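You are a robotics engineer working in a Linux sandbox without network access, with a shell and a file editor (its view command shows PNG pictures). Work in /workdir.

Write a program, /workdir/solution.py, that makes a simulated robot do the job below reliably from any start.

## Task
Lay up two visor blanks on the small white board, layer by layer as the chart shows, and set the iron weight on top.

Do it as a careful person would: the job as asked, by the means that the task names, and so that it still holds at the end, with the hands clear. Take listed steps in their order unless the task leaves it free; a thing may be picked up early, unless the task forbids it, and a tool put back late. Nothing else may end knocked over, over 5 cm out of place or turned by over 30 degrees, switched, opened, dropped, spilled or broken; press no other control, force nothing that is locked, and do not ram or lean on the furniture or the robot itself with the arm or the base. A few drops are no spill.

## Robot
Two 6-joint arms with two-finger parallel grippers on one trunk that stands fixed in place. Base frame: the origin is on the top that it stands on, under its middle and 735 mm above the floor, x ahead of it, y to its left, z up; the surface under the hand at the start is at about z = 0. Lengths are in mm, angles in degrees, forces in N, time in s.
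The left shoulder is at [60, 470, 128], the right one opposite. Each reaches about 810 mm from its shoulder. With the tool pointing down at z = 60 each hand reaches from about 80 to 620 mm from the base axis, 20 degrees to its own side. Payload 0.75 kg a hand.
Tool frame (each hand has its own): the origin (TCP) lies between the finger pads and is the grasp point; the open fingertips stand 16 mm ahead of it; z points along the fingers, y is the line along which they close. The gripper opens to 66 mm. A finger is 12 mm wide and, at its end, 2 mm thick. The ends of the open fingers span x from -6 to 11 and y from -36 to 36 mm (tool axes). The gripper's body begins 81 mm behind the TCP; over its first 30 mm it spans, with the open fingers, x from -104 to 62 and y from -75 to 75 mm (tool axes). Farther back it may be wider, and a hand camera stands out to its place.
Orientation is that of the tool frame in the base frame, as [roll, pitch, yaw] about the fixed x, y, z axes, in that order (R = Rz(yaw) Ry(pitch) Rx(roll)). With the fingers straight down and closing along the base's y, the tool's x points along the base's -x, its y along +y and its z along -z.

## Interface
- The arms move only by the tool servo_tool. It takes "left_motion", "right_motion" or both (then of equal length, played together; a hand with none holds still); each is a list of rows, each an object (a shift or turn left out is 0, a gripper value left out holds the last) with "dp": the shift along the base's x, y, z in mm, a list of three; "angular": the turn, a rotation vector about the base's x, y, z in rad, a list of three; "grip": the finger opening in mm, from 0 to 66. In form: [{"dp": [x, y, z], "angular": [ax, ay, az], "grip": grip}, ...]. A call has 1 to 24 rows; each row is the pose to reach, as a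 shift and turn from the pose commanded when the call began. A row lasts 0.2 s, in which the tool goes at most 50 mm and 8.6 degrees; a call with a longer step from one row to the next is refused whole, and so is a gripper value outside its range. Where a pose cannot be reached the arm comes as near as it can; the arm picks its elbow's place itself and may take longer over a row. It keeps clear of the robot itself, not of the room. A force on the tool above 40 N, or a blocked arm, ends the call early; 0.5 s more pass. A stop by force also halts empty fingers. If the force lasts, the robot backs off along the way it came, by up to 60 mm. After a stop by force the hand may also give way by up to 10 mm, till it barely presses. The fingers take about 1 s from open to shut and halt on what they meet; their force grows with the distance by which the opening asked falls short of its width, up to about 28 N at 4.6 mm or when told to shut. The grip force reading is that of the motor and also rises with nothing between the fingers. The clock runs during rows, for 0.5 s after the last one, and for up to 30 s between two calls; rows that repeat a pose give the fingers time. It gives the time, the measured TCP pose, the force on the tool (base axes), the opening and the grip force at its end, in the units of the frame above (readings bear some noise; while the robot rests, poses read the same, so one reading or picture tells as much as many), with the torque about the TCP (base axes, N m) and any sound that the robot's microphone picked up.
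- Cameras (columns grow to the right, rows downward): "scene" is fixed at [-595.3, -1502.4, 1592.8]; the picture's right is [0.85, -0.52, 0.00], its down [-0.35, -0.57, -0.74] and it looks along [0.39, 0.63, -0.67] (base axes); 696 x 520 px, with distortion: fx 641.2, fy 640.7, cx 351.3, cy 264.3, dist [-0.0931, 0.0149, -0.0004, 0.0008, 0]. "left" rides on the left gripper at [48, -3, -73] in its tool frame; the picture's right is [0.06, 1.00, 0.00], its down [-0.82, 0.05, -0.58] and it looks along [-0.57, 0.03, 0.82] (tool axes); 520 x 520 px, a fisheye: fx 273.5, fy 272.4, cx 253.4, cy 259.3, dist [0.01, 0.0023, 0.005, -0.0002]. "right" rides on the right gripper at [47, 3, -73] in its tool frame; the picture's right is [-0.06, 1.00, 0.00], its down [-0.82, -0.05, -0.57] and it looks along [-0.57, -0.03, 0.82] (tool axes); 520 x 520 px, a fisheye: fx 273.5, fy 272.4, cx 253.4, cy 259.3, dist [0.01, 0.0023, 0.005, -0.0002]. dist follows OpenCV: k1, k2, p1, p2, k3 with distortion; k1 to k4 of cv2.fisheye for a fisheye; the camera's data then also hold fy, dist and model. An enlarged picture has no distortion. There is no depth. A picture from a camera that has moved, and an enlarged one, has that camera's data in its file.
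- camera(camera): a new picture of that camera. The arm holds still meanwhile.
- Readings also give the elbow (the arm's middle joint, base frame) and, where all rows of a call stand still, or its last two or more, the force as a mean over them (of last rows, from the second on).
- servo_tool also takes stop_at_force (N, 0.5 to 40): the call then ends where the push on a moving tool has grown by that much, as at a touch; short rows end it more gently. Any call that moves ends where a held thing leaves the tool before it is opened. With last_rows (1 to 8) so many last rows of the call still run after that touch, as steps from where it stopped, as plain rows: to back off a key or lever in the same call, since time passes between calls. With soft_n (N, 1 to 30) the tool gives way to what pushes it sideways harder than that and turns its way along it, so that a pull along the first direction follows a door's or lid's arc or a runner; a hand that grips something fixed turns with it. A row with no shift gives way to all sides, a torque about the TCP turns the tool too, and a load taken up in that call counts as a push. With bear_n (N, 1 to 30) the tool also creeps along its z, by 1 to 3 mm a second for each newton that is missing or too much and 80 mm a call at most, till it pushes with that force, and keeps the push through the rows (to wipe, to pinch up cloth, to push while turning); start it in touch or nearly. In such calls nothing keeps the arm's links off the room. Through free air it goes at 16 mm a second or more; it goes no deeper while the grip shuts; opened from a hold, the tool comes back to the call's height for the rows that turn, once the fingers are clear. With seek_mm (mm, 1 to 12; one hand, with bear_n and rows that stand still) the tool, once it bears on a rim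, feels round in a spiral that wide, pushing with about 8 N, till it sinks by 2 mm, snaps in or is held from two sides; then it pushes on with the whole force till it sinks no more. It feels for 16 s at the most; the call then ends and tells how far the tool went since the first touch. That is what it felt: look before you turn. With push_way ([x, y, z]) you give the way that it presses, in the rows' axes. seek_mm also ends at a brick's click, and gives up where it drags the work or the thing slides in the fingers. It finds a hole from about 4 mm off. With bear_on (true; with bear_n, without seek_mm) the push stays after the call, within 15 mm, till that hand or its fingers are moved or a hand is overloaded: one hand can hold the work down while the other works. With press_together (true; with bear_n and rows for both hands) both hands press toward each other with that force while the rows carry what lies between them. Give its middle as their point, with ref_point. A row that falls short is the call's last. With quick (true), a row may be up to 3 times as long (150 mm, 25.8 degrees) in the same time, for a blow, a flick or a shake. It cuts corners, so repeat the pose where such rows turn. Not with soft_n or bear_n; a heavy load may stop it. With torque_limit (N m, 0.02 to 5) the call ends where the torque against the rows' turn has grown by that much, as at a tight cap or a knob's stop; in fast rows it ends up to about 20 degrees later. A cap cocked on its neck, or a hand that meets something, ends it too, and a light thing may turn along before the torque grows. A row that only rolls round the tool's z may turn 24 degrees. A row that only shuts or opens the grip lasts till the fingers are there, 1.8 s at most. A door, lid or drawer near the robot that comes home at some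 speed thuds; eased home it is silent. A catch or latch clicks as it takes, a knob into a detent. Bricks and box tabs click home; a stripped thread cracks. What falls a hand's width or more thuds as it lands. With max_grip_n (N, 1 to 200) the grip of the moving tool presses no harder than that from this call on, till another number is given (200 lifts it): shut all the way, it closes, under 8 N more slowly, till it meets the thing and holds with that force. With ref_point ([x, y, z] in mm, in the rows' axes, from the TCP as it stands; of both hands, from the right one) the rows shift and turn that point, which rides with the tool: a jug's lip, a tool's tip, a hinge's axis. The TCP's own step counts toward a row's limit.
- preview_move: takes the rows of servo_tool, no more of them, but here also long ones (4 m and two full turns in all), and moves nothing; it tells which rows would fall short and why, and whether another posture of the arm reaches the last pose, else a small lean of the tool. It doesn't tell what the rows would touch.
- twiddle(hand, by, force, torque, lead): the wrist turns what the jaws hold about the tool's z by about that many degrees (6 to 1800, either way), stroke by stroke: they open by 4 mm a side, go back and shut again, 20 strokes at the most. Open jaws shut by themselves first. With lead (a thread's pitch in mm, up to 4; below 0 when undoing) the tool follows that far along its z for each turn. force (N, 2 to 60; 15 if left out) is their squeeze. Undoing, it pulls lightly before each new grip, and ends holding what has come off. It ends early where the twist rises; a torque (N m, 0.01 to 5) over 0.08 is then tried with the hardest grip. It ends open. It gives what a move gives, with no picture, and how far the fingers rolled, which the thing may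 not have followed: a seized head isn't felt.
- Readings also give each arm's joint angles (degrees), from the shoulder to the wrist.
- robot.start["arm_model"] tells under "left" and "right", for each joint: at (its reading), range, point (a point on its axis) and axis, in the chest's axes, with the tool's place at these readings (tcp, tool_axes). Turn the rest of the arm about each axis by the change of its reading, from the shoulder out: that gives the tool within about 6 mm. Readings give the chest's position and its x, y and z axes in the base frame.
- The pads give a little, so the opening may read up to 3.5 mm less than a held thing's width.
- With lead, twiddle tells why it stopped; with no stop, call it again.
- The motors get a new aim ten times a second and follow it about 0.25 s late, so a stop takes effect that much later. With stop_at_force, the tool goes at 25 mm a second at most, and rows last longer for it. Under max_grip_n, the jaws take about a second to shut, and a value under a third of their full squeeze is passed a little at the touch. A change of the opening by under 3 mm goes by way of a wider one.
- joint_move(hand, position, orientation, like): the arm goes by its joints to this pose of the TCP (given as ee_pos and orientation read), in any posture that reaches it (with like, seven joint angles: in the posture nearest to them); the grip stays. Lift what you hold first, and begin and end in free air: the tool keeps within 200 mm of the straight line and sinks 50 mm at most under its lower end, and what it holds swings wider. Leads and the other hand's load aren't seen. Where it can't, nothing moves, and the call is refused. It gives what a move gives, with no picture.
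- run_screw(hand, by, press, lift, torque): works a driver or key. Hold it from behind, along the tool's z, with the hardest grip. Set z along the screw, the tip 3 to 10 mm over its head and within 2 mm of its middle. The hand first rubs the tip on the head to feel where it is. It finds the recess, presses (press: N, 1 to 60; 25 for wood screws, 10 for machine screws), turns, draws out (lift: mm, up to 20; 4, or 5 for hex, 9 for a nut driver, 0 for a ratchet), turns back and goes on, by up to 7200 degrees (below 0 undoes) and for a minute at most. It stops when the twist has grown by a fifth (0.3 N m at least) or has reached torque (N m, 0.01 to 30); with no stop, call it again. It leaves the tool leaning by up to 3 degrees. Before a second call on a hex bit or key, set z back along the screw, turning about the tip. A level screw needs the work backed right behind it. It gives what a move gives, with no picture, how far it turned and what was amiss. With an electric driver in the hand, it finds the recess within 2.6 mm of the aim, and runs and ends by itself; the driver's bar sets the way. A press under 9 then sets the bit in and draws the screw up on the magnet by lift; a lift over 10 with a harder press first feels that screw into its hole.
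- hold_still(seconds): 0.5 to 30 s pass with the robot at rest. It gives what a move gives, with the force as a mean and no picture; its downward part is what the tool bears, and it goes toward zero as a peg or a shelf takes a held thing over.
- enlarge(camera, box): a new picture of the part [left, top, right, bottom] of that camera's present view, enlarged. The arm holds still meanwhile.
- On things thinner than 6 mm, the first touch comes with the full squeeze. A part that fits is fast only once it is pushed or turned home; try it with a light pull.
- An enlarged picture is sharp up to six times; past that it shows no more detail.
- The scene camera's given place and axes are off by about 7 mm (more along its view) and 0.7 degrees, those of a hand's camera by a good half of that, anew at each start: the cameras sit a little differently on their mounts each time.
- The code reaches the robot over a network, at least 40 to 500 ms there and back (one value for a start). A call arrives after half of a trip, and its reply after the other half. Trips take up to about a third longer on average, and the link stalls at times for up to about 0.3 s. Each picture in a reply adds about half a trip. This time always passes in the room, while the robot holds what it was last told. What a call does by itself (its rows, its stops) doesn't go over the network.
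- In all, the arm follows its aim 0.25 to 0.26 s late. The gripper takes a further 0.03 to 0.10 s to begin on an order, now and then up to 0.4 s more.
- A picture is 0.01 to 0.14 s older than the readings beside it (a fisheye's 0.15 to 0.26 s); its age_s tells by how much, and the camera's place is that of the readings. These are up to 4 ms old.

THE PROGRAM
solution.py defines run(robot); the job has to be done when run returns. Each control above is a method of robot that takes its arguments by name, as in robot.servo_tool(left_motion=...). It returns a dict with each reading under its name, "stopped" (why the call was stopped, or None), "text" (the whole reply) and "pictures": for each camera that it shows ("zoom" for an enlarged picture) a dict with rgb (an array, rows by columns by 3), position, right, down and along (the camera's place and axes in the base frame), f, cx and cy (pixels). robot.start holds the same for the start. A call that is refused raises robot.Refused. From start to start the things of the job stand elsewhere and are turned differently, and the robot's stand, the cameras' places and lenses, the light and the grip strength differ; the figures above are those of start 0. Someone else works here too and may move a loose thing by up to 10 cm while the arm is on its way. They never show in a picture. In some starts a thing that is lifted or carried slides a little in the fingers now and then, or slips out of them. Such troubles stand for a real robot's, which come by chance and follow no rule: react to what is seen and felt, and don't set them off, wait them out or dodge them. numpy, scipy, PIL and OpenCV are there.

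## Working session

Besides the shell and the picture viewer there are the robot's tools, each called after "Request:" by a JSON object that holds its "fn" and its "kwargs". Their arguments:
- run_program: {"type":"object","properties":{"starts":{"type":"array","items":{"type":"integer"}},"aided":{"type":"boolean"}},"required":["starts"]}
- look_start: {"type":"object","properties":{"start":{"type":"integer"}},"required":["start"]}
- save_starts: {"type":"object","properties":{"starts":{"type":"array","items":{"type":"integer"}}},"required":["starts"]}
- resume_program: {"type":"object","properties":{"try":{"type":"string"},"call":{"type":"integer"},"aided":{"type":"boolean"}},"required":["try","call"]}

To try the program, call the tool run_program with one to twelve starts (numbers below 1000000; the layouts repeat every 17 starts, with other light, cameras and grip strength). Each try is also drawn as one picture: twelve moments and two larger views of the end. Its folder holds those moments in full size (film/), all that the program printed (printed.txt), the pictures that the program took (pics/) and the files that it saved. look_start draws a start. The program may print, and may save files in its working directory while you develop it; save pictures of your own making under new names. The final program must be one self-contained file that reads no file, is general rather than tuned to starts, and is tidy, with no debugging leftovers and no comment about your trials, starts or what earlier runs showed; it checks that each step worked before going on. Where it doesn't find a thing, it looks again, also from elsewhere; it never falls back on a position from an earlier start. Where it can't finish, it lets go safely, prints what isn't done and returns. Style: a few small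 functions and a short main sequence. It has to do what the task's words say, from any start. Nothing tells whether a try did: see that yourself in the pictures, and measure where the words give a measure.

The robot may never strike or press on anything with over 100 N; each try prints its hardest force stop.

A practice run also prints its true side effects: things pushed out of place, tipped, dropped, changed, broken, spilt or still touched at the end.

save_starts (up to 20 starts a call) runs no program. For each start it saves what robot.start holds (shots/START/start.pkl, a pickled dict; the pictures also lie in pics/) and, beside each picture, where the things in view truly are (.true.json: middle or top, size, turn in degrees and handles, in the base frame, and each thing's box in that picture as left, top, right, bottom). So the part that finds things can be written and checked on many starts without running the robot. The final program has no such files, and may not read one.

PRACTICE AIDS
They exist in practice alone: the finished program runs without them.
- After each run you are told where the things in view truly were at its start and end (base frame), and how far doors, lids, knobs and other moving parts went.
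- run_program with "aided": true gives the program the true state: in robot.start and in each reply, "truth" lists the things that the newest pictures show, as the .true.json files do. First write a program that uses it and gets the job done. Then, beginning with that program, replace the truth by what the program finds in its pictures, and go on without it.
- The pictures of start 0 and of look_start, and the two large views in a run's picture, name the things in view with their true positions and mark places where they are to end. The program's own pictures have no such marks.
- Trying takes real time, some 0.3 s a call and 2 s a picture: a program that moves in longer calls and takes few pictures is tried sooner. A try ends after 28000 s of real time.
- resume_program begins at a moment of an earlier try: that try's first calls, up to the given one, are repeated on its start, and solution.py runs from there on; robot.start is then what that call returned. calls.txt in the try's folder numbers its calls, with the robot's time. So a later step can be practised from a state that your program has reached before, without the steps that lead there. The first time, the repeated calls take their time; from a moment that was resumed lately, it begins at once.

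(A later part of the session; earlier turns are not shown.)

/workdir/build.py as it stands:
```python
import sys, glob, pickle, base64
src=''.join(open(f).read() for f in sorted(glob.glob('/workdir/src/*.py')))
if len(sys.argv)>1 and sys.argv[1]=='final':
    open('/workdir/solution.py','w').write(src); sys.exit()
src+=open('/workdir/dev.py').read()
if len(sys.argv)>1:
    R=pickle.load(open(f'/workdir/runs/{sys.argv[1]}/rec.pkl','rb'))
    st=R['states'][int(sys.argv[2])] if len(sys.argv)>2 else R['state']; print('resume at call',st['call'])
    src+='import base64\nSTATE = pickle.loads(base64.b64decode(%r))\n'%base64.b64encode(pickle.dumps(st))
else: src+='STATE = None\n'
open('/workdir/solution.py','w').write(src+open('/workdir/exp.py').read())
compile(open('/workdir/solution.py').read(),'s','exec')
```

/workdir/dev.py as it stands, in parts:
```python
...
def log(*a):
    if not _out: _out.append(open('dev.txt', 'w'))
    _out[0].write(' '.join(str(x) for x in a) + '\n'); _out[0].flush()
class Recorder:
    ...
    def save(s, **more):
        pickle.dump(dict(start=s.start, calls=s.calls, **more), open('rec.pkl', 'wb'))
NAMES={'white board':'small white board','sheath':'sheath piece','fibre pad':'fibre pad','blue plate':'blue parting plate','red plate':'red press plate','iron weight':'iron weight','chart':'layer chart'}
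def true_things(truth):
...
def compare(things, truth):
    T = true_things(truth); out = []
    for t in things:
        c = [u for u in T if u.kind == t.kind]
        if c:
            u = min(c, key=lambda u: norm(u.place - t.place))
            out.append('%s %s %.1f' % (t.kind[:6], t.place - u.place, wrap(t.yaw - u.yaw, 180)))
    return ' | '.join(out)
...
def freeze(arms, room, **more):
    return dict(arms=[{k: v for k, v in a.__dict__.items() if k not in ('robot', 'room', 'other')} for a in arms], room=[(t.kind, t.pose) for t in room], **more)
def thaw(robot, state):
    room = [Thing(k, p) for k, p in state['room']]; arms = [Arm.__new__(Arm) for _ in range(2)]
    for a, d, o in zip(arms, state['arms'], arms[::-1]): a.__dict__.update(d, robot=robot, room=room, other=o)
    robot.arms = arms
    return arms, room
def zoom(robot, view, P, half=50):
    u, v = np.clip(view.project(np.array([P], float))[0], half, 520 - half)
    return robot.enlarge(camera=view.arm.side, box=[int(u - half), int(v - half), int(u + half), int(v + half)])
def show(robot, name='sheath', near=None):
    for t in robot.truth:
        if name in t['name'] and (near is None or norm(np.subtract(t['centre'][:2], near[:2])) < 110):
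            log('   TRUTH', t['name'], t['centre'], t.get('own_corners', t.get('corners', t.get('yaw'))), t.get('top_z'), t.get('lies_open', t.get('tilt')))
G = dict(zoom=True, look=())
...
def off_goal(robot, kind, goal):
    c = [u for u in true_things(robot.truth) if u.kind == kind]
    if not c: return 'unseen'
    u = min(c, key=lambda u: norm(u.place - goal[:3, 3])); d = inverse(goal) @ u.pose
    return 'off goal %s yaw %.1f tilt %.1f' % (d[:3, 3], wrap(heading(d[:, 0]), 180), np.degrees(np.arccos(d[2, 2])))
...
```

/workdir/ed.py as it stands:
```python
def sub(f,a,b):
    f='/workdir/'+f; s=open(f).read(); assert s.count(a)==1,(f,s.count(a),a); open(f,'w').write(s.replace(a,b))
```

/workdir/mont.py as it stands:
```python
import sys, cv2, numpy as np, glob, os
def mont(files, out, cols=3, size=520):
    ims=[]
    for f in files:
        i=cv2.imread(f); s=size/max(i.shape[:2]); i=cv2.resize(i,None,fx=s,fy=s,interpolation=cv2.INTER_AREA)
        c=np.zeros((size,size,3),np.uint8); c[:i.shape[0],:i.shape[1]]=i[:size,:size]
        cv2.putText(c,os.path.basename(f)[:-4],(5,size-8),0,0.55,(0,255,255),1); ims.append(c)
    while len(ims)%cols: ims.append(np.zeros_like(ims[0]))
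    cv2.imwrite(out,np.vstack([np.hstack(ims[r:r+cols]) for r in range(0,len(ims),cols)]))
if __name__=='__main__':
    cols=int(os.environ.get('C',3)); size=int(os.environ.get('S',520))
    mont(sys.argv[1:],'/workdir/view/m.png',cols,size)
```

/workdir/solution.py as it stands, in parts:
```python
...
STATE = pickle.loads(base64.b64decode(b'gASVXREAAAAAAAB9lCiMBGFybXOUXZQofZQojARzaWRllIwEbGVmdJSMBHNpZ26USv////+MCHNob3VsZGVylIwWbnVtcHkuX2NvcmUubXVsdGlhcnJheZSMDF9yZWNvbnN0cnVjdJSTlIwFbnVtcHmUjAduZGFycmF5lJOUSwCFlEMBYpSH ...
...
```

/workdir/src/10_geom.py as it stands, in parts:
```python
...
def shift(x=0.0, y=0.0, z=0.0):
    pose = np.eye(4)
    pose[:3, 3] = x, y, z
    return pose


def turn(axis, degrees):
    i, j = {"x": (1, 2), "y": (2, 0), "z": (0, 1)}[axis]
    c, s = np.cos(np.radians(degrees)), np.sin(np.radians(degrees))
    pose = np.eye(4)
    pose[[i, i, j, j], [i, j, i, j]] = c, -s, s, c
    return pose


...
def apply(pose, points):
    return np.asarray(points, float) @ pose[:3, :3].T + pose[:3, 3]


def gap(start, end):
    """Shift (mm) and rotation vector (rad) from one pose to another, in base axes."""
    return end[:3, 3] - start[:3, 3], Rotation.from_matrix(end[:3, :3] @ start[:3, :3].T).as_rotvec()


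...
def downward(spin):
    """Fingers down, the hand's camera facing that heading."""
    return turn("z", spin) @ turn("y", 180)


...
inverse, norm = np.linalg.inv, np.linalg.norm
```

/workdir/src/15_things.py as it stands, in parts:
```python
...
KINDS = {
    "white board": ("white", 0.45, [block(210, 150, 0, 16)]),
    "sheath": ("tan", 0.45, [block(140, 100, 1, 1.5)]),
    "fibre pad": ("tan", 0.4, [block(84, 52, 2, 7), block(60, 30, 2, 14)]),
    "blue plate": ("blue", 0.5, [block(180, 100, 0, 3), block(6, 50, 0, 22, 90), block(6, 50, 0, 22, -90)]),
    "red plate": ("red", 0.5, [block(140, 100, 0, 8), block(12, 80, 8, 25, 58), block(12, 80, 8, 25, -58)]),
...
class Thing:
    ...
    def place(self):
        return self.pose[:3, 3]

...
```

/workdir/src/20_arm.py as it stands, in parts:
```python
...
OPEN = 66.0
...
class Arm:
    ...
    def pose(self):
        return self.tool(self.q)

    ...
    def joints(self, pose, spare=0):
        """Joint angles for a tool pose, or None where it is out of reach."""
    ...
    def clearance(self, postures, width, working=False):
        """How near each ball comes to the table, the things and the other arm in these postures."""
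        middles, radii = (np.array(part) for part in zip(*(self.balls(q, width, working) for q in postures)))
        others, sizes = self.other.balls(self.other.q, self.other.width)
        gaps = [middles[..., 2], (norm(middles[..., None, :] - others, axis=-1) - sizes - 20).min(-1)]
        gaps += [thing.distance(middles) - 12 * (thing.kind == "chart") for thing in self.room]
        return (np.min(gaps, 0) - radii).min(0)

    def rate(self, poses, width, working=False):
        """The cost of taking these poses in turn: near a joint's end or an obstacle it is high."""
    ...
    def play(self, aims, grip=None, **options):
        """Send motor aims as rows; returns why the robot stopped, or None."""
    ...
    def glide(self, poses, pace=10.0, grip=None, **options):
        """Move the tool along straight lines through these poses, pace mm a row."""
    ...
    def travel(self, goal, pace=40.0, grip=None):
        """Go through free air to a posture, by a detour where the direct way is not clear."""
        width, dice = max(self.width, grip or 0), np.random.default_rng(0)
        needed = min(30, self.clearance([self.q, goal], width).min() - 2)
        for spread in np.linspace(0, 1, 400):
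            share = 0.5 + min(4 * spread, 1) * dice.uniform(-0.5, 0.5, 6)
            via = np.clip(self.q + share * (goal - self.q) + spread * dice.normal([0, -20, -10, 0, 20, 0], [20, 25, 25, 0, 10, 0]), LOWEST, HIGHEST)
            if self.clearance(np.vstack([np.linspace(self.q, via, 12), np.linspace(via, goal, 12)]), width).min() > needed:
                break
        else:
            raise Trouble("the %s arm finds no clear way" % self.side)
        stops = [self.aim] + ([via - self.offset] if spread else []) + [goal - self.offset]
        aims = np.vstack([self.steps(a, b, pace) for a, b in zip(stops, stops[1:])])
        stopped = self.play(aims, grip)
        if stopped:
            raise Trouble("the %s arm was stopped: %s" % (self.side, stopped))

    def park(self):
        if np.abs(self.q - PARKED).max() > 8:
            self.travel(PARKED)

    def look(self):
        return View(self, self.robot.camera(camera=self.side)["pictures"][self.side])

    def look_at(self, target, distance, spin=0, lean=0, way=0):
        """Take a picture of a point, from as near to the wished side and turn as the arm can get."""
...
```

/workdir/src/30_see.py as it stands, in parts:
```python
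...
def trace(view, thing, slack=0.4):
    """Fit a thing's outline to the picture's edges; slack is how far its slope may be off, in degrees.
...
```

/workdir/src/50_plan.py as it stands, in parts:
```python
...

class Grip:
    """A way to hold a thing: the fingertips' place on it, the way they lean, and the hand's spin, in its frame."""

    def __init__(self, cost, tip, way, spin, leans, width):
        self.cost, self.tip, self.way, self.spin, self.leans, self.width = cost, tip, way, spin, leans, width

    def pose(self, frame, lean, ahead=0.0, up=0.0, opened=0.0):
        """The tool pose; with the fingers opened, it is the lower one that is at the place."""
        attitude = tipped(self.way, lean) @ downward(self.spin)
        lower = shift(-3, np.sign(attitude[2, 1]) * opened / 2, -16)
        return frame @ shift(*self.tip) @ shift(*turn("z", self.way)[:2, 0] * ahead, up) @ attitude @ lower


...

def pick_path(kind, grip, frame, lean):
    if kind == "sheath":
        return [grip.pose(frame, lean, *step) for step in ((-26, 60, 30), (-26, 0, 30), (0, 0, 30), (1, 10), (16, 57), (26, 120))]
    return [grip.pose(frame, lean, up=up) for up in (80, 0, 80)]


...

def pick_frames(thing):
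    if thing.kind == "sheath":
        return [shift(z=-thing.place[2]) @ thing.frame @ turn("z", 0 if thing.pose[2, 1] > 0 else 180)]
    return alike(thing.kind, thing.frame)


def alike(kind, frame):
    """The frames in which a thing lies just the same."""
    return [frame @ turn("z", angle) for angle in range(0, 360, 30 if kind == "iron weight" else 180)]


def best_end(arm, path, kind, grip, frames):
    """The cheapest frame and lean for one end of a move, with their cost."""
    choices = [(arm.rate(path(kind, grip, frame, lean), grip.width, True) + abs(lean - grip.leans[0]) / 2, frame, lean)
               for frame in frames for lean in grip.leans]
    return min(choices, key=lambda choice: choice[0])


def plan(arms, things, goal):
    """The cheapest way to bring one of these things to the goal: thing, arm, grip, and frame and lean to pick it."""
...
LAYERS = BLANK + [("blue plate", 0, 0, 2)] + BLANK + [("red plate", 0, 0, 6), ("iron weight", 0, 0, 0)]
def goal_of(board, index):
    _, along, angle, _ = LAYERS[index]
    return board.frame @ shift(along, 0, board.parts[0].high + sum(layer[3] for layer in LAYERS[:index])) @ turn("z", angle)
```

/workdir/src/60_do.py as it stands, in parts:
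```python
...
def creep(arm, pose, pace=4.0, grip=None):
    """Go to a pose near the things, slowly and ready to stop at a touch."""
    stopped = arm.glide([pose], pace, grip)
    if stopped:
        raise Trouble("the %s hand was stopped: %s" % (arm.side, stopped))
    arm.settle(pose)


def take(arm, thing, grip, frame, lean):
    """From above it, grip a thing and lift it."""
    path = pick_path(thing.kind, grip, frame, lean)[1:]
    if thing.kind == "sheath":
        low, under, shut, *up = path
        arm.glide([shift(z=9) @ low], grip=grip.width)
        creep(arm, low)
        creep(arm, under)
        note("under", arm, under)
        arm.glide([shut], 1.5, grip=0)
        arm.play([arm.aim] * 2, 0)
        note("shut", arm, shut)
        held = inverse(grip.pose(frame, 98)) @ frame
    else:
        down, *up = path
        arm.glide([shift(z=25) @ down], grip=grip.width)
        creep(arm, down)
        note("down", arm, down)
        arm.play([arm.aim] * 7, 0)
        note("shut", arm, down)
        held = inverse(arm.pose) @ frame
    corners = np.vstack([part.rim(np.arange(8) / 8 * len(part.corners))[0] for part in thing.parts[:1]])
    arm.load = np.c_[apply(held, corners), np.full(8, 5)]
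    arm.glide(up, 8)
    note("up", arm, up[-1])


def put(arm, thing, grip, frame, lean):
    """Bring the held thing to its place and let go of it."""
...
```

```bash
cd /workdir && cat runs/013*/dev.txt
```

```text
   under 5 err [-0.4 -0.2  1.1] [-0.4 -0.2  0.3] w 30.1 [7.0, -2.4, -3.5] 0.0
   shut 7 err [ 0.2 -0.4  0.7] [ 0.1 -0.  -0.1] w 2.2 [-12.0, 4.6, 1.3] 31.9
   up 8 err [ 1.   0.6 -2.3] [-0.1  0.1  0.2] w 1.6 [-1.1, -0.4, -4.8] 32.3
[[-38.0, -2.0, -4.0], [81.0, 2.0, 67.0], [31.0, 17.0, 154.0], [-90.0, 9.0, 81.0]] 1.6
[[-37.0, -2.0, -4.0], [81.0, 2.0, 67.0], [31.0, 16.0, 154.0], [-90.0, 10.0, 82.0]] 1.6
[[-38.0, -2.0, -5.0], [80.0, 2.0, 68.0], [30.0, 16.0, 154.0], [-90.0, 10.0, 81.0]] 1.6
[ 21.1  31.4  69.5  -6.1 116.1 -99.8] [ 64.6   7.3 104.7  43.5  37.5  25.5]
[415.1 308.2 110.5] [[-41.0, 1.0, 1.0], [88.0, -6.0, 53.0], [50.0, -21.0, 146.0], [-79.0, 2.0, 95.0]] 1.6
[401.7 262.3 102.1] [[-42.0, -1.0, 6.0], [92.0, -3.0, 41.0], [67.0, -35.0, 134.0], [-69.0, -10.0, 102.0]] 1.6
[383.6 216.8  98.4] [[-42.0, 5.0, 8.0], [94.0, -11.0, 37.0], [69.0, -53.0, 126.0], [-66.0, -16.0, 104.0]] 1.6
[363.2 172.5  97.1] [[-43.0, -5.0, 13.0], [94.0, 12.0, 23.0], [95.0, -37.0, 110.0], [-47.0, -36.0, 109.0]] 1.6
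[338.  132.1  98.9] [[-42.0, -6.0, 26.0], [86.0, 12.0, -12.0], [120.0, 11.0, 82.0], [-10.0, -31.0, 114.0]] 1.6
```

```bash
cd /workdir && python3 - <<'E'
from ed import sub
s=open('src/50_plan.py').read()
a=s.index('def pick_path'); b=s.index('def pick_frames')
s=s[:a]+'''def lid(grip, lean):
    """Steps (ahead, up) that raise a sheet like a lid about its free edge, and then into the air."""
    free = np.max((KINDS["sheath"][2][0].corners - grip.tip[:2]) @ turn("z", grip.way)[:2, 0])
    hang = np.radians(DROOP + 90 - lean)
    return [(free * (1 - np.cos(angle)), free * np.sin(angle) + extra)
            for angle, extra in ((16 / free, 0), (0.6 * hang, 0), (hang, 0), (hang, 45))]


def pick_path(kind, grip, frame, lean):
    if kind == "sheath":
        return [grip.pose(frame, lean, *step) for step in [(-26, 60, 30), (-26, 0, 30), (0, 0, 30), (1, 10)] + lid(grip, lean)[1:]]
    return [grip.pose(frame, lean, up=up) for up in (80, 0, 80)]


def place_path(kind, grip, frame, lean):
    if kind == "sheath":
        return [grip.pose(frame, lean, *step) for step in lid(grip, lean)[::-1] + [(1, 14, 16), (-26, 4, 16), (-36, 70, 16)]]
    return [grip.pose(frame, lean, up=up) for up in (60, 0, 80)]


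'''+s[b:]
s=s.replace('class Grip:','DROOP = 8                                       # how far a sheet hangs below the line of the fingers\n\n\nclass Grip:')
open('src/50_plan.py','w').write(s)
sub('src/20_arm.py','needed = min(30, self.clearance([self.q, goal], width).min() - 2)','needed = np.minimum(30, self.clearance([self.q, goal], width) - 3)')
sub('src/20_arm.py','''            if self.clearance(np.vstack([np.linspace(self.q, via, 12), np.linspace(via, goal, 12)]), width).min() > needed:''','''            if np.all(self.clearance(np.vstack([np.linspace(self.q, via, 12), np.linspace(via, goal, 12)]), width) > needed):''')
sub('src/60_do.py','grip.pose(frame, 98)','grip.pose(frame, 90 + DROOP)')
E
cat > exp.py <<'E'
def run(robot):
    robot = Recorder(robot); arms, room = thaw(robot, STATE); states = []; base = STATE['call']
    try:
        board = [t for t in room if t.kind == 'white board'][0]
        for index in range(STATE.get('index', 0), 4):
            kind = LAYERS[index][0]; goal = goal_of(board, index)
            things = [t for t in room if t.kind == kind and t.place[2] < 14]
            for a in arms: a.park()
            thing, arm, grip, frame, lean = plan(arms, things, goal)
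            log(index, kind, arm.side, thing.place, grip.tip, grip.way, grip.spin, lean)
            G.update(look=('lowered', 'low', 'away') if kind == 'sheath' else ('down', 'above', 'away'), name=NAMES[kind], zoom=())
            arm.travel(arm.joints(pick_path(kind, grip, frame, lean)[0]), grip=OPEN)
            view = arm.look(); fitted, _, share = trace(view, thing)
            log('  trace', share, compare([thing], robot.truth), compare([fitted], robot.truth))
            room.remove(thing)
            take(arm, thing, grip, frame, lean)
            cost, frame, lean = best_end(arm, place_path, kind, grip, alike(kind, goal)); log('  place', cost, lean)
            if kind == 'sheath':
                G['eye'] = arm.other.look_at(goal[:3, 3], 380, 0, 50, 0); G['zoom'] = ('above', 'lowered', 'low', 'loose', 'out', 'away')
            put(arm, thing, grip, frame, lean); G['eye'] = None
            log('  ', off_goal(robot, kind, goal))
            thing.pose = goal; room.append(thing)
            states.append(freeze(arms, room, call=base + len(robot.calls), index=index + 1))
    except Exception:
        log(traceback.format_exc())
    robot.save(states=states)
E
python3 build.py 011_start3
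```

```text
resume at call 74
```

Request:
{"fn": "resume_program", "kwargs": {"try": "011_start3", "call": 74, "aided": true}}

```text
start 3: the program ran to its end; ended at 418 s after 114 calls; force stops 0; side effects: none; picture: runs/014_start3/film.png
truly, at the start (base frame, mm): sheath piece middle [255.0, 195.0, 7.0], its own corners [[305.0, 126.0, 12.0], [305.0, 265.0, 12.0], [207.0, 266.0, 1.0], [206.0, 124.0, 1.0]], 100% lying open; sheath piece middle [255.0, 365.0, 7.0], its own corners [[305.0, 295.0, 12.0], [304.0, 435.0, 12.0], [205.0, 435.0, 1.0], [204.0, 294.0, 1.0]], 100% lying open; sheath piece middle [395.0, 195.0, 7.0], its own corners [[445.0, 124.0, 12.0], [443.0, 264.0, 12.0], [346.0, 264.0, 1.0], [346.0, 125.0, 1.0]], 100% lying open; sheath piece middle [395.0, 365.0, 7.0], its own corners [[445.0, 295.0, 12.0], [444.0, 434.0, 12.0], [344.0, 436.0, 1.0], [344.0, 295.0, 1.0]], 100% lying open; fibre pad middle [430.0, 60.0, 7.0]; fibre pad middle [430.0, -35.0, 7.0]; fibre pad middle [430.0, -130.0, 7.0]; fibre pad middle [405.0, -226.0, 7.0]; blue parting plate middle [130.0, -252.0, 11.0], turned -55.0 degrees; red press plate middle [463.0, -356.0, 13.0], turned -18.0 degrees; iron weight middle [259.0, -508.0, 23.0], turned -70.0 degrees; small white board middle [193.0, -16.0, 8.0], turned -161.0 degrees; layer chart middle [621.0, -24.0, 133.0], turned -88.0 degrees
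truly, at the end (base frame, mm): sheath piece middle [255.0, 195.0, 7.0], its own corners [[305.0, 126.0, 12.0], [305.0, 265.0, 12.0], [207.0, 266.0, 1.0], [206.0, 124.0, 1.0]], 100% lying open; sheath piece middle [255.0, 365.0, 7.0], its own corners [[305.0, 295.0, 12.0], [304.0, 435.0, 12.0], [205.0, 435.0, 1.0], [204.0, 294.0, 1.0]], 100% lying open; sheath piece middle [192.0, -22.0, 17.0], its own corners [[147.0, -96.0, 17.0], [275.0, -39.0, 17.0], [236.0, 51.0, 17.0], [110.0, -4.0, 17.0]], 100% lying open; sheath piece middle [387.0, 349.0, 6.0], its own corners [[431.0, 275.0, 11.0], [444.0, 413.0, 12.0], [344.0, 424.0, 1.0], [331.0, 284.0, 1.0]], 100% lying open; fibre pad middle [430.0, 60.0, 7.0]; fibre pad middle [430.0, -35.0, 7.0]; fibre pad middle [394.0, -413.0, 19.0]; fibre pad middle [285.0, -446.0, 7.0]; blue parting plate middle [130.0, -252.0, 11.0], turned -55.0 degrees; red press plate middle [463.0, -356.0, 13.0], turned -18.0 degrees; iron weight middle [259.0, -508.0, 23.0], turned -70.0 degrees; small white board middle [193.0, -16.0, 8.0], turned -161.0 degrees; layer chart middle [621.0, -24.0, 133.0], turned -88.0 degrees
```

```bash
cd /workdir && cat runs/014*/dev.txt | cut -c1-260; ls runs/014*/pics | grep png | tr '\n' ' '
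```

```text
0 sheath left [395.9 363.8   5.1] (0, 41, 3) -120 -30 38
  trace 0.9038461538461539 sheath [ 1.5 -1.2 -0.4] -0.4 sheath [ 3.3 -1.3  1.7] -0.7
   under 10 err [-0.7  0.7 -0.6] [-0.6  0.1  0.8] w 30.1 [12.8, -5.4, -3.3] 0.1
   shut 12 err [ 1.3 -0.7  1.8] [ 0.5 -0.2 -0.6] w 0.0 [-11.3, 4.2, -0.3] 25.0
   up 13 err [-1.1  2.3  0.1] [-0.3  0.2  0.2] w 0.0 [-1.1, 0.6, -6.1] 24.5
  place 18.062413825908305 45
   above 20 err [ 0.7 -0.4 -0.6] [-0.1 -0.1  0.2] w 0.0 [0.6, -1.3, -3.8] 24.2
   lowered 22 err [-0.1 -0.9 -0.3] [ 0.1 -0.   0. ] w 0.0 [3.8, -9.2, -1.7] 24.2
   low 30 err [-0.2  0.6 -1. ] [ 0.1 -0.1  0.2] w 0.0 [0.1, -1.5, 4.1] 25.0
   loose 33 err [ 0.2  0.6 -0.7] [ 0.4 -0.   0.1] w 16.1 [-3.9, 6.8, 0.9] 0.1
   out 35 err [ 1.5 -0.2  1.9] [-0.4  0.1  0.3] w 16.1 [3.4, -8.4, -3.9] 0.0
   away 37 err [-0.6  1.2  1.3] [-0.4 -0.2 -0.2] w 16.1 [-0.9, -0.4, -6.5] 0.1
   off goal [128.3 178.9 -10.5] yaw 70.8 tilt 6.4
1 fibre pad right [ 430. -128.    0.] (0, 0, 5.0) 0 180 30
  trace 0.625 fibre  [-0.5  2.   0. ] 5.0 fibre  [-1.5  2.1  9.2] 0.5
   down 46 err [-0.1  0.2  1. ] [ 0.  -0.1  0.3] w 66.0 [0.5, 2.3, 3.8] 0.0
   shut 48 err [ 0.2 -1.  -1.5] [-0.2 -0.2  0. ] w 6.5 [0.2, 0.6, 4.4] 9.8
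   up 49 err [-0.6  0.2 -0.3] [-0.4  0.3 -0.2] w 6.2 [0.8, -1.0, -7.6] 9.5
  place 11.281250000000119 30
   above 53 err [-0.2 -0.2 -0.5] [-0.2  0.2 -0.4] w 6.2 [3.6, 7.9, -3.4] 9.8
   down 56 err [0.  0.1 0.3] [ 0.3 -0.1  0.2] w 6.2 [0.7, 1.9, 4.1] 9.8
   away 59 err [ 0.7 -2.1 -1.1] [-0.3 -0.1 -0.3] w 18.6 [-0.5, 0.0, -6.7] 1.6
   off goal [-3.  0. 76.] yaw 1.8 tilt 3.9
2 fibre pad right [ 406. -224.    0.] (0, 0, 4.0) 0 0 20
  trace 0.65625 fibre  [0.5 1.  0. ] -5.0 fibre  [-2.2  1.3  7.4] -3.4
   down 65 err [-0.1  1.  -0.5] [0.3 0.  0.1] w 66.0 [0.8, 0.8, 4.4] 0.1
   shut 67 err [ 0.1  1.1 -1.5] [ 0.3 -0.1  0.2] w 0.6 [-0.2, 1.9, 4.3] 31.9
   up 68 err [-0.4 -1.1  0.4] [-0.2  0.3 -0.8] w 0.6 [0.2, -1.3, -6.7] 31.9
  place 20.606179688939402 20
   above 73 err [ 1.   0.2 -0.4] [-0.  -0.1 -0.2] w 0.6 [0.9, 2.3, -4.8] 32.0
   down 76 err [-0.4  0.6  0.5] [-0.   0.1  0.2] w 0.6 [1.0, 1.4, 4.2] 32.4
   away 79 err [ 2.   0.4 -1.5] [-0.  -0.5 -0.4] w 13.6 [1.2, 1.9, 0.0] 1.8
   off goal [ 1.1 -9.5 86.7] yaw 1.5 tilt 31.8
3 sheath left [396.9 194.1   4.9] (-63, 8, 1.5) 0 90 38
  trace 0.9285714285714286 sheath [ 1.8 -0.1 -0.6] -0.4 sheath [ 1.7 -1.  -1.2] -0.5
   under 86 err [-0.4  1.1 -0.2] [-0.   0.2  0.3] w 30.4 [-9.1, 5.4, 5.1] 0.0
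   shut 88 err [-0.1 -0.8  0.5] [ 0.2 -0.2 -0.2] w 1.9 [7.6, -2.4, -3.6] 32.0
   up 89 err [-0.9  0.1 -1.1] [-0.2  0.2 -0.2] w 1.6 [-0.7, -0.2, -6.3] 32.0
  place 0.046651791408234305 45
   above 97 err [-1.4 -0.4  1. ] [-0.3  0.3 -0.4] w 1.6 [3.2, -4.7, -0.9] 32.9
   TRUTH sheath piece [168.0, -31.0, 123.0] [[155.0, -96.0, 67.0], [215.0, -59.0, 188.0], [184.0, 33.0, 177.0], [127.0, -2.0, 54.0]] 188.0 0.59
   lowered 99 err [ 0.9  1.  -4. ] [0.5 0.2 0.4] w 1.6 [-10.1, 11.8, -1.2] 32.1
   TRUTH sheath piece [183.0, -24.0, 54.0] [[149.0, -95.0, 17.0], [252.0, -45.0, 97.0], [214.0, 45.0, 93.0], [110.0, -4.0, 18.0]] 97.0 0.95
   low 105 err [-0.1  0.5  0.3] [0.2 0.2 0. ] w 1.6 [0.9, 1.4, -3.1] 32.1
   TRUTH sheath piece [191.0, -21.0, 25.0] [[148.0, -95.0, 17.0], [270.0, -39.0, 47.0], [231.0, 51.0, 44.0], [110.0, -4.0, 17.0]] 49.0 1.0
   loose 108 err [-2.1 -2.6  1.3] [-0.5 -0.2  0.1] w 18.6 [10.6, -12.1, -2.2] 0.0
   TRUTH sheath piece [192.0, -22.0, 17.0] [[147.0, -96.0, 17.0], [275.0, -39.0, 17.0], [236.0, 51.0, 17.0], [110.0, -4.0, 17.0]] 17.0 1.0
   out 110 err [2.4 0.6 1.9] [-0.3 -0.4 -0.4] w 16.1 [-11.3, 12.0, -0.6] 0.0
   TRUTH sheath piece [192.0, -22.0, 17.0] [[147.0, -96.0, 17.0], [275.0, -39.0, 17.0], [236.0, 51.0, 17.0], [110.0, -4.0, 17.0]] 17.0 1.0
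   away 112 err [ 0.4 -0.1 -3.2] [0.3 0.4 0.3] w 16.1 [-2.4, 1.7, -6.2] 0.0
   TRUTH sheath piece [192.0, -22.0, 17.0] [[147.0, -96.0, 17.0], [275.0, -39.0, 17.0], [236.0, 51.0, 17.0], [110.0, -4.0, 17.0]] 17.0 1.0
   off goal [ -2.7  -5.7 -15. ] yaw 4.8 tilt 0.0
099_left.png 113_right.png 120_zoom.png 122_left.png 123_zoom.png 131_left.png 132_zoom.png 134_zoom.png 136_zoom.png 139_left.png 140_zoom.png 146_right.png 149_right.png 158_right.png 161_right.png 164_right.png 168_right.png 171_right.png 180_right.png 183_right.png 186_right.png 190_left.png 199_right.png 206_zoom.png 208_left.png 209_zoom.png 215_left.png 216_zoom.png 218_zoom.png 220_zoom.png 222_left.png 223_zoom.png 
```

```bash
cd /workdir && P=runs/014_start3/pics; C=4 S=480 python3 mont.py $P/{146,149,158,161,164,168,171,180}_right.png $P/{208,215,222}_left.png $P/209_zoom.png
```

```text
(no output)
```

View /workdir/view/m.png

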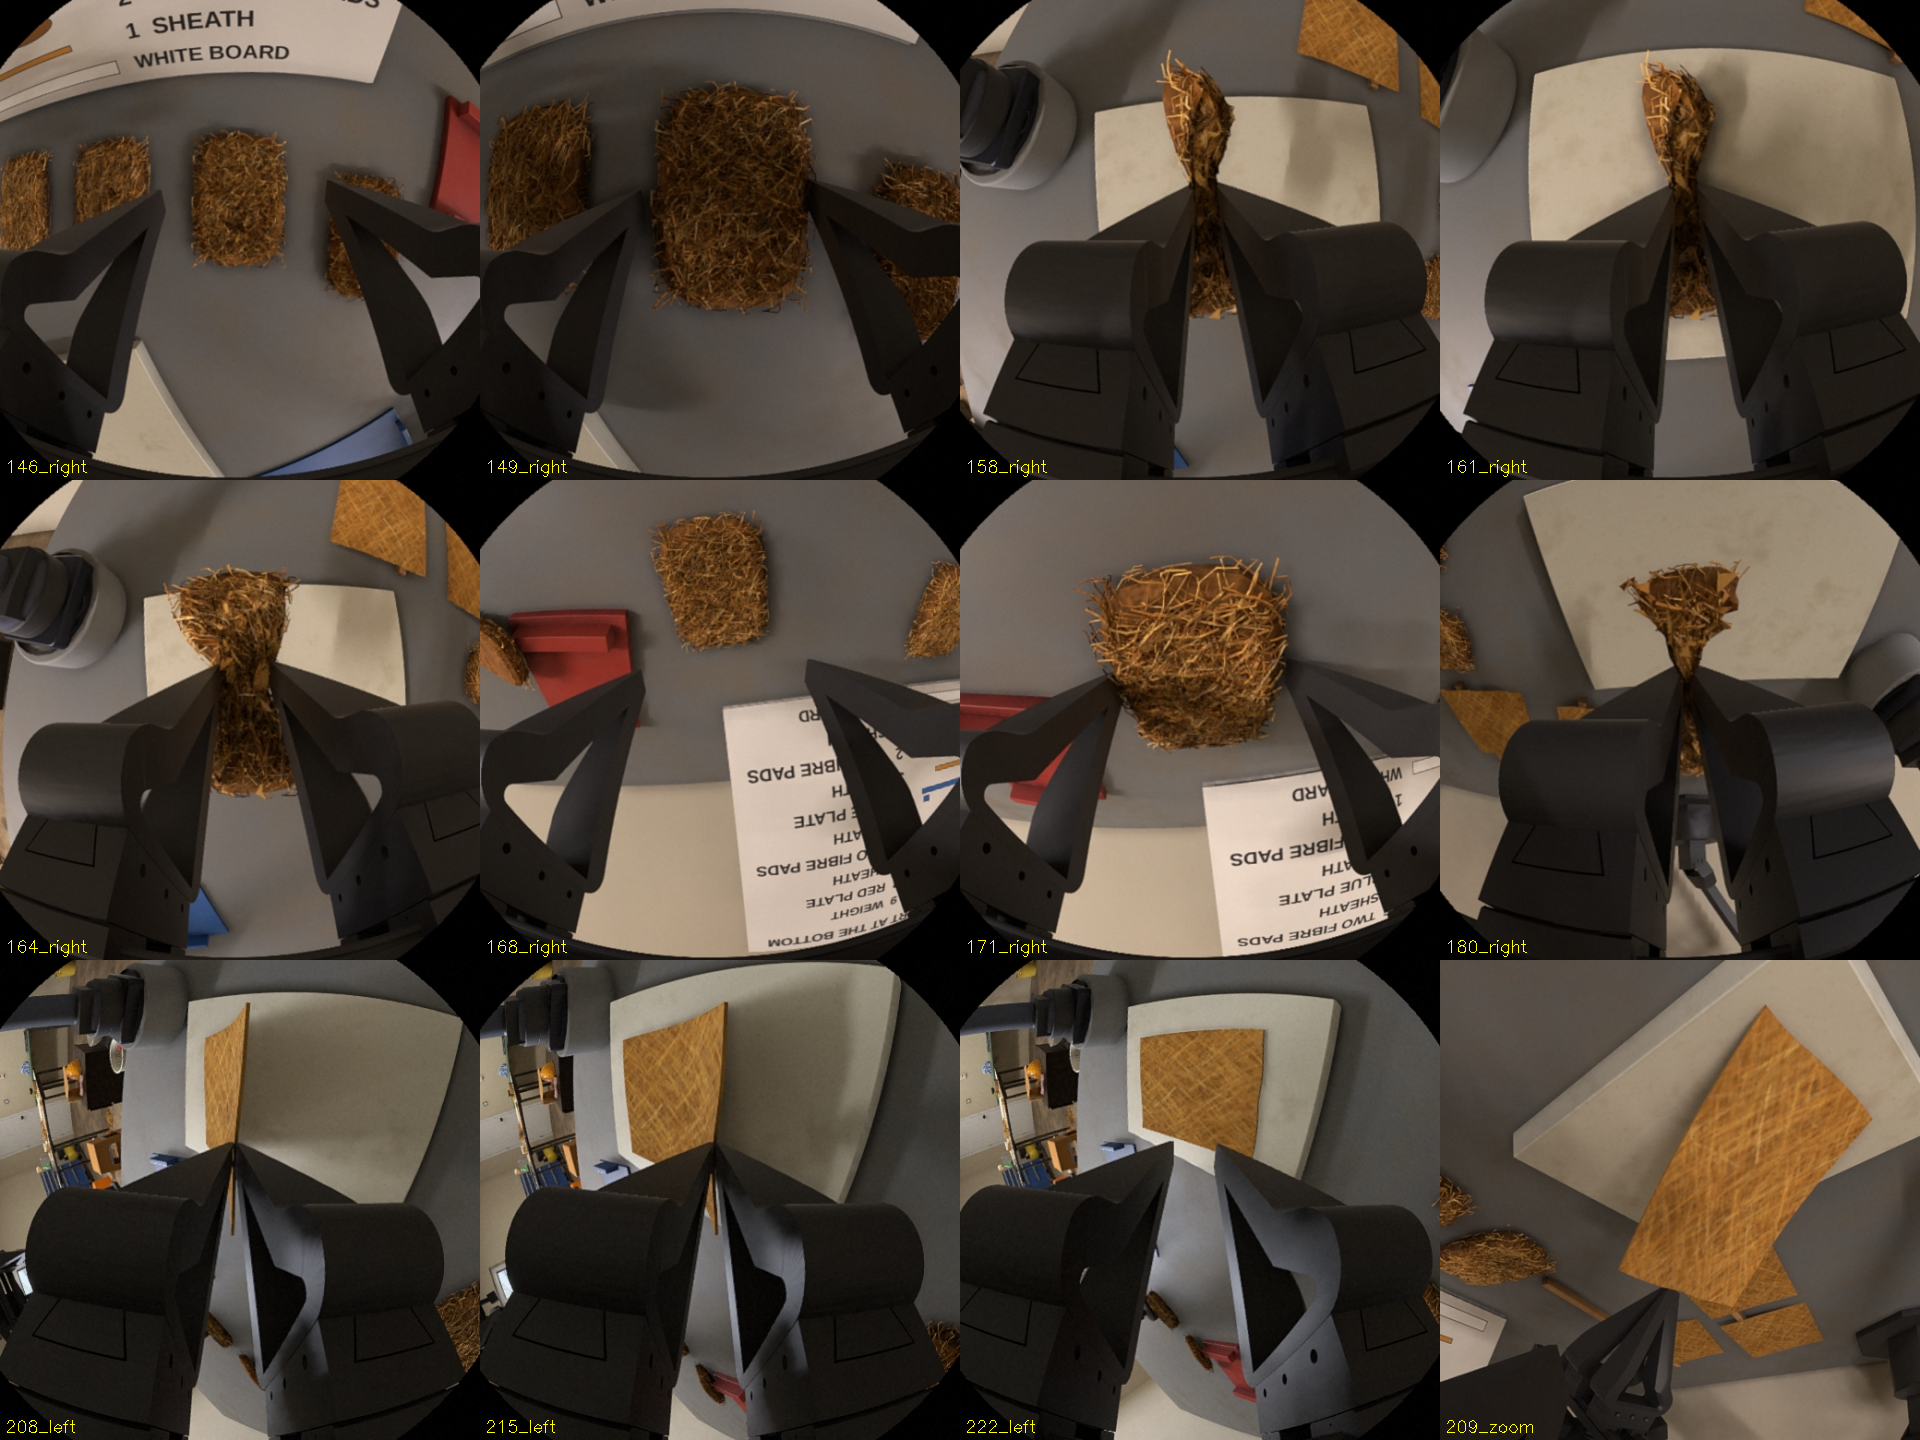

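```bash
cd /workdir && cat > exp.py <<'E'
def run(robot):
    robot = Recorder(robot); arms, room = thaw(robot, STATE); L, R = arms
    try:
        L.park(); eye = R.look_at(np.array([192., -22, 16]), 330, 0, 60, 0)
        def sheet(): return min((t for t in true_things(robot.truth) if t.kind == 'sheath'), key=lambda t: norm(t.place - [192, -22, 16]))
        def see(tag):
            zoom(robot, eye, [192, -22, 30], 80); log(tag, apply(L.pose, [0, 0, 16]), L.width, robot.calls[-2]['rep']['left_wrist_force']); show(robot, near=[192, -22])
        for k, (x, y, spin, n) in enumerate([(0, 0, 90, 5), (0, 0, 90, 12)]):
            s = sheet()
            P = min((s.frame @ shift(x, y, 18) @ downward(spin + f) for f in (0, 180)), key=lambda P: L.rate([shift(z=60) @ P], 60))
            L.travel(L.joints(shift(z=60) @ P), grip=60); L.glide([shift(z=6) @ P]); L.glide([P], 3)
            L.play([L.aim] * 6, 60, bear_n=n); see('pressed')
            L.play([L.aim] * 10, np.linspace(60, 35, 10), bear_n=n); see('half')
            if k == 0:
                L.play([L.aim] * 10, np.linspace(35, 4, 10), bear_n=n); see('shut')
            L.aim = L.reading.copy()
            L.glide([shift(z=50) @ P], 5); see('up')
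            L.glide([shift(z=6) @ P], 5); L.play([L.aim] * 6, 60); L.glide([shift(z=60) @ P]); see('free')
    except Exception:
        log(traceback.format_exc())
    robot.save()
E
python3 build.py 014_start3 3
```

```text
resume at call 188
```

Request:
{"fn": "resume_program", "kwargs": {"try": "014_start3", "call": 188, "aided": true}}

```text
start 3: the program ran to its end; ended at 476 s after 32 calls; force stops 0; side effects: none; picture: runs/015_start3/film.png
truly, at the start (base frame, mm): sheath piece middle [255.0, 195.0, 7.0], its own corners [[305.0, 126.0, 12.0], [305.0, 265.0, 12.0], [207.0, 266.0, 1.0], [206.0, 124.0, 1.0]], 100% lying open; sheath piece middle [255.0, 365.0, 7.0], its own corners [[305.0, 295.0, 12.0], [304.0, 435.0, 12.0], [205.0, 435.0, 1.0], [204.0, 294.0, 1.0]], 100% lying open; sheath piece middle [395.0, 195.0, 7.0], its own corners [[445.0, 124.0, 12.0], [443.0, 264.0, 12.0], [346.0, 264.0, 1.0], [346.0, 125.0, 1.0]], 100% lying open; sheath piece middle [395.0, 365.0, 7.0], its own corners [[445.0, 295.0, 12.0], [444.0, 434.0, 12.0], [344.0, 436.0, 1.0], [344.0, 295.0, 1.0]], 100% lying open; fibre pad middle [430.0, 60.0, 7.0]; fibre pad middle [430.0, -35.0, 7.0]; fibre pad middle [430.0, -130.0, 7.0]; fibre pad middle [405.0, -226.0, 7.0]; blue parting plate middle [130.0, -252.0, 11.0], turned -55.0 degrees; red press plate middle [463.0, -356.0, 13.0], turned -18.0 degrees; iron weight middle [259.0, -508.0, 23.0], turned -70.0 degrees; small white board middle [193.0, -16.0, 8.0], turned -161.0 degrees; layer chart middle [621.0, -24.0, 133.0], turned -88.0 degrees
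truly, at the end (base frame, mm): sheath piece middle [255.0, 195.0, 7.0], its own corners [[305.0, 126.0, 12.0], [305.0, 265.0, 12.0], [207.0, 266.0, 1.0], [206.0, 124.0, 1.0]], 100% lying open; sheath piece middle [255.0, 365.0, 7.0], its own corners [[305.0, 295.0, 12.0], [304.0, 435.0, 12.0], [205.0, 435.0, 1.0], [204.0, 294.0, 1.0]], 100% lying open; sheath piece middle [195.0, -26.0, 17.0], its own corners [[150.0, -100.0, 17.0], [278.0, -44.0, 17.0], [240.0, 46.0, 17.0], [114.0, -8.0, 17.0]], 100% lying open; sheath piece middle [387.0, 349.0, 6.0], its own corners [[431.0, 275.0, 11.0], [444.0, 413.0, 12.0], [344.0, 424.0, 1.0], [331.0, 284.0, 1.0]], 100% lying open; fibre pad middle [430.0, 60.0, 7.0]; fibre pad middle [430.0, -35.0, 7.0]; fibre pad middle [394.0, -413.0, 19.0]; fibre pad middle [285.0, -446.0, 7.0]; blue parting plate middle [130.0, -252.0, 11.0], turned -55.0 degrees; iron weight middle [259.0, -508.0, 23.0], turned -70.0 degrees; small white board middle [194.0, -16.0, 8.0], turned -161.0 degrees; layer chart middle [621.0, -24.0, 133.0], turned -88.0 degrees
```

```bash
cd /workdir && cat runs/015*/dev.txt | cut -c1-220; C=5 S=380 python3 mont.py runs/015*/pics/*zoom.png
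```

```text
pressed [191.3 -23.   18.7] 60.5 [1.3, -1.5, 8.2]
   TRUTH sheath piece [192.0, -22.0, 17.0] [[146.0, -96.0, 17.0], [275.0, -39.0, 17.0], [236.0, 51.0, 17.0], [110.0, -5.0, 17.0]] 17.0 1.0
   !! call 10 stopped in row 7 (left hand): the held thing left the tool; the commanded pose is now the measured one t: 440.3
left_ee_pos: [192.2, -21.4, 35.4]
left_orientation: [179.5, 0.2, 110.5]
left_wrist_force: [1.4, -2.1, 3.5]
left_mean force: [-1.55, 3.45, 7.84]
left_moment: [0.11, 0.17, 0.01]
left_grip_width: 46.2
left_grip_force: 0.1
left_joint angles: [75.2, 36.3, 0.0, 73.0, -0.6, 70.6, 5.8]
left_elbow: 
half [190.2 -24.3  19.2] 46.2 [1.4, -2.1, 3.5]
   TRUTH sheath piece [195.0, -21.0, 17.0] [[152.0, -94.0, 17.0], [277.0, -38.0, 17.0], [238.0, 51.0, 17.0], [116.0, -2.0, 17.0]] 17.0 1.0
shut [190.3 -27.4  18.7] 3.4 [2.4, -5.5, 8.2]
   TRUTH sheath piece [195.0, -22.0, 17.0] [[150.0, -96.0, 17.0], [278.0, -40.0, 17.0], [240.0, 50.0, 17.0], [114.0, -4.0, 17.0]] 17.0 1.0
up [193.8 -19.2  56.7] 4.0 [-0.4, 1.7, -5.4]
   TRUTH sheath piece [195.0, -22.0, 17.0] [[150.0, -96.0, 17.0], [278.0, -39.0, 17.0], [240.0, 51.0, 17.0], [114.0, -4.0, 17.0]] 17.0 1.0
free [192.9 -23.1  77.3] 60.5 [0.1, 0.6, -4.9]
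   TRUTH sheath piece [195.0, -22.0, 17.0] [[150.0, -96.0, 17.0], [278.0, -39.0, 17.0], [240.0, 51.0, 17.0], [114.0, -4.0, 17.0]] 17.0 1.0
pressed [195.  -22.8  18.7] 60.1 [0.0, 3.4, 12.0]
   TRUTH sheath piece [196.0, -24.0, 17.0] [[150.0, -98.0, 17.0], [279.0, -41.0, 17.0], [241.0, 49.0, 17.0], [114.0, -6.0, 17.0]] 17.0 1.0
   !! call 25 stopped in row 10 (left hand): the held thing left the tool; the commanded pose is now the measured one t: 465.6
left_ee_pos: [197.6, -22.0, 35.5]
left_orientation: [179.4, 0.9, 110.9]
left_wrist_force: [1.2, -3.4, 4.6]
left_mean force: [-0.09, -1.44, 13.79]
left_moment: [0.04, 0.1, 0.0]
left_grip_width: 37.8
left_grip_force: 0.0
left_joint angles: [74.6, 36.2, 0.0, 73.2, -0.7, 69.8, 5.8]
left_elbow: 
half [196.3 -24.8  19.1] 37.8 [1.2, -3.4, 4.6]
   TRUTH sheath piece [196.0, -26.0, 17.0] [[152.0, -98.0, 17.0], [277.0, -43.0, 17.0], [237.0, 45.0, 17.0], [117.0, -6.0, 17.0]] 17.0 1.0
up [193.6 -22.   63.6] 34.7 [-0.1, 1.2, -5.7]
   TRUTH sheath piece [195.0, -26.0, 17.0] [[150.0, -100.0, 17.0], [278.0, -44.0, 17.0], [240.0, 46.0, 17.0], [114.0, -8.0, 17.0]] 17.0 1.0
free [196.7 -24.4  79.5] 59.5 [0.2, 1.4, -6.1]
   TRUTH sheath piece [195.0, -26.0, 17.0] [[150.0, -100.0, 17.0], [278.0, -44.0, 17.0], [240.0, 46.0, 17.0], [114.0, -8.0, 17.0]] 17.0 1.0
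```

View /workdir/view/m.png

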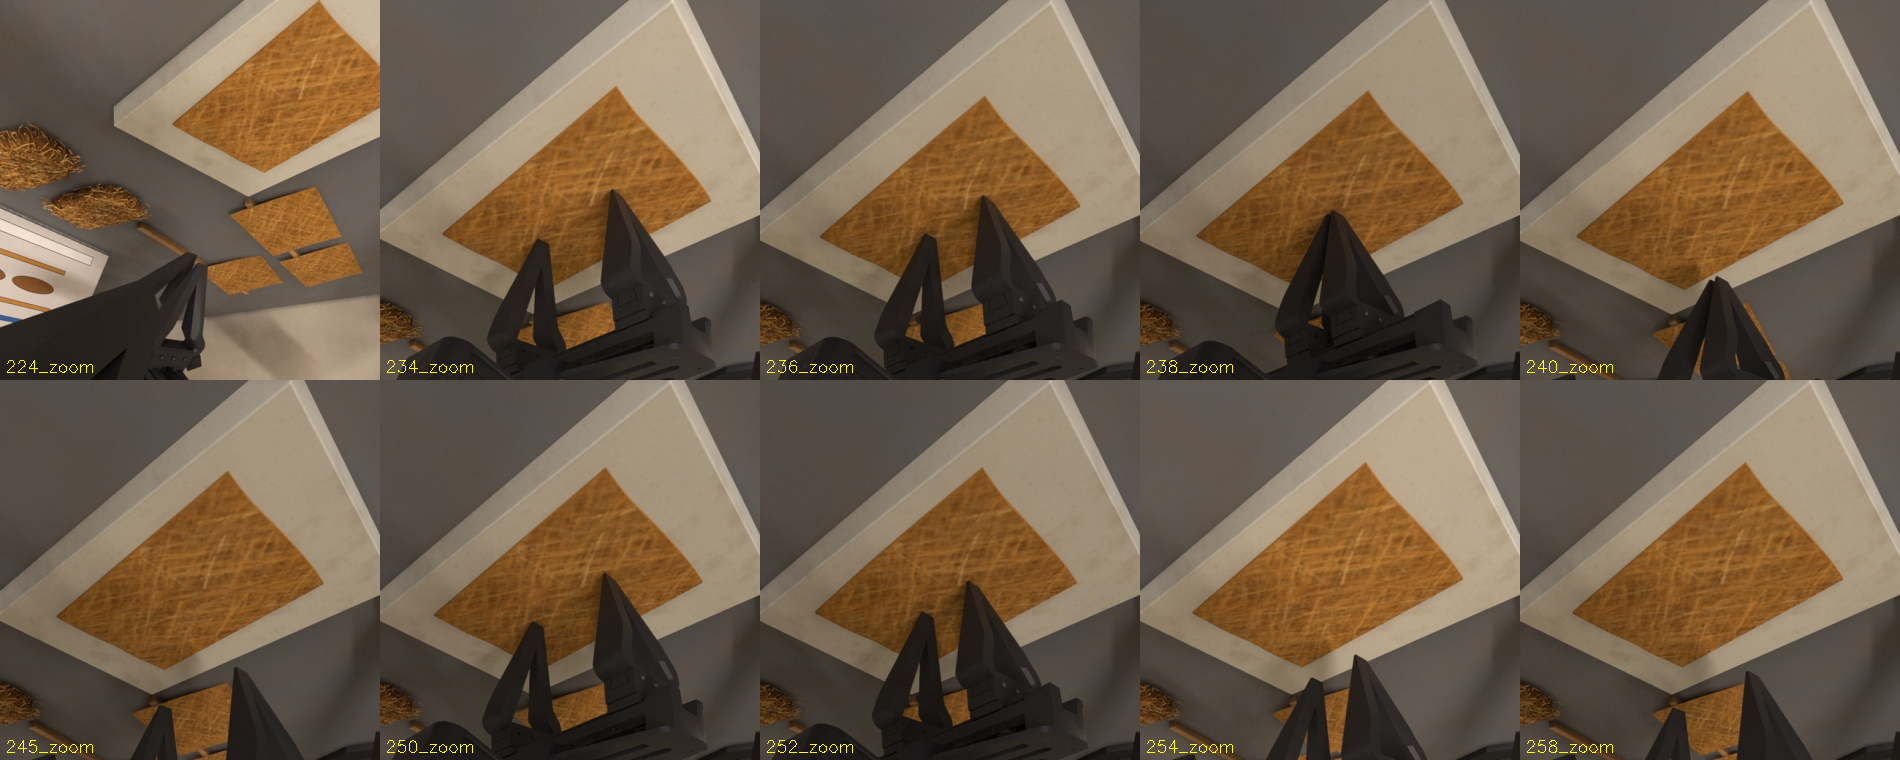

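```bash
cd /workdir && cat >> dev.py <<'E'
def bite(arm):
    arm.look()
    u = min((t for t in arm.robot.truth if t['name'] == NAMES['sheath']), key=lambda t: norm(t['centre'] - apply(arm.pose, [0, 0, 60])))
    C = apply(inverse(arm.pose), u['own_corners']); out = []
    for x in (-2, 3, 8):
        P = [a + (b - a) * (x - a[0]) / (b[0] - a[0]) for a, b in zip(C, np.roll(C, 1, 0)) if (a[0] - x) * (b[0] - x) < 0]
        out.append(16 - min(p[2] for p in P) if P else np.nan)
    return '%s c%s' % (np.round(out), u['centre'])
E
cat > exp.py <<'E'
def run(robot):
    robot = Recorder(robot); arms, room = thaw(robot, STATE); L, R = arms
    try:
        room[:] = [t for t in room if t.kind != 'sheath']
        for where, x, skew, lean, z, rise in [((255, 365), 0, 0, 45, 3, 10), ((255, 365), 0, 0, 45, 1, 20), ((255, 365), 0, 0, 55, 1, 14), ((255, 195), 0, -30, 38, 3, 10), ((255, 195), 0, -30, 52, 1, 14),
                                               ((395, 365), 0, -30, 45, 1, 25), ((395, 195), -63, 45, 45, 1, 14), ((395, 195), -63, 80, 45, 1, 14)]:
            thing = min((t for t in true_things(robot.truth) if t.kind == 'sheath'), key=lambda t: norm(t.place[:2] - where)); frame = pick_frames(thing)[0]
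            grip = min((Grip(0, (x, 41, z), skew - 90, skew - 90 + f, (lean,), 30) for f in (90, -90)), key=lambda g: L.rate([g.pose(frame, lean, -26, 60, 30), g.pose(frame, lean, 0, 0, 30)], 30, True))
            P = lambda *a: grip.pose(frame, lean, *a)
            log(where, x, skew, lean, z, rise, thing.place, thing.yaw)
            L.travel(L.joints(P(-26, 60, 30)), grip=30); L.glide([P(-26, 9, 30)]); creep(L, P(-26, 0, 30)); creep(L, P(0, 0, 30)); log('  under', bite(L), gap(P(0, 0, 30), L.pose)[0])
            L.glide([P(1, rise * 0.7, 9)], 1.5, grip=9); log('  half ', bite(L))
            L.glide([P(1, rise)], 1.5, grip=0); L.play([L.aim] * 3, 0); log('  shut ', bite(L), L.width)
            L.glide([P(*lid(grip, lean)[1])], 6); log('  up   ', bite(L), L.width)
            L.glide([P(1, 14)], 6); L.glide([P(1, 6, 16)], 1.5, grip=16); L.glide([P(-26, 2, 16), P(-26, 80, 16)], 8); L.look()
    except Exception:
        log(traceback.format_exc())
    robot.save()
E
python3 build.py 011_start3
```

```text
resume at call 74
```

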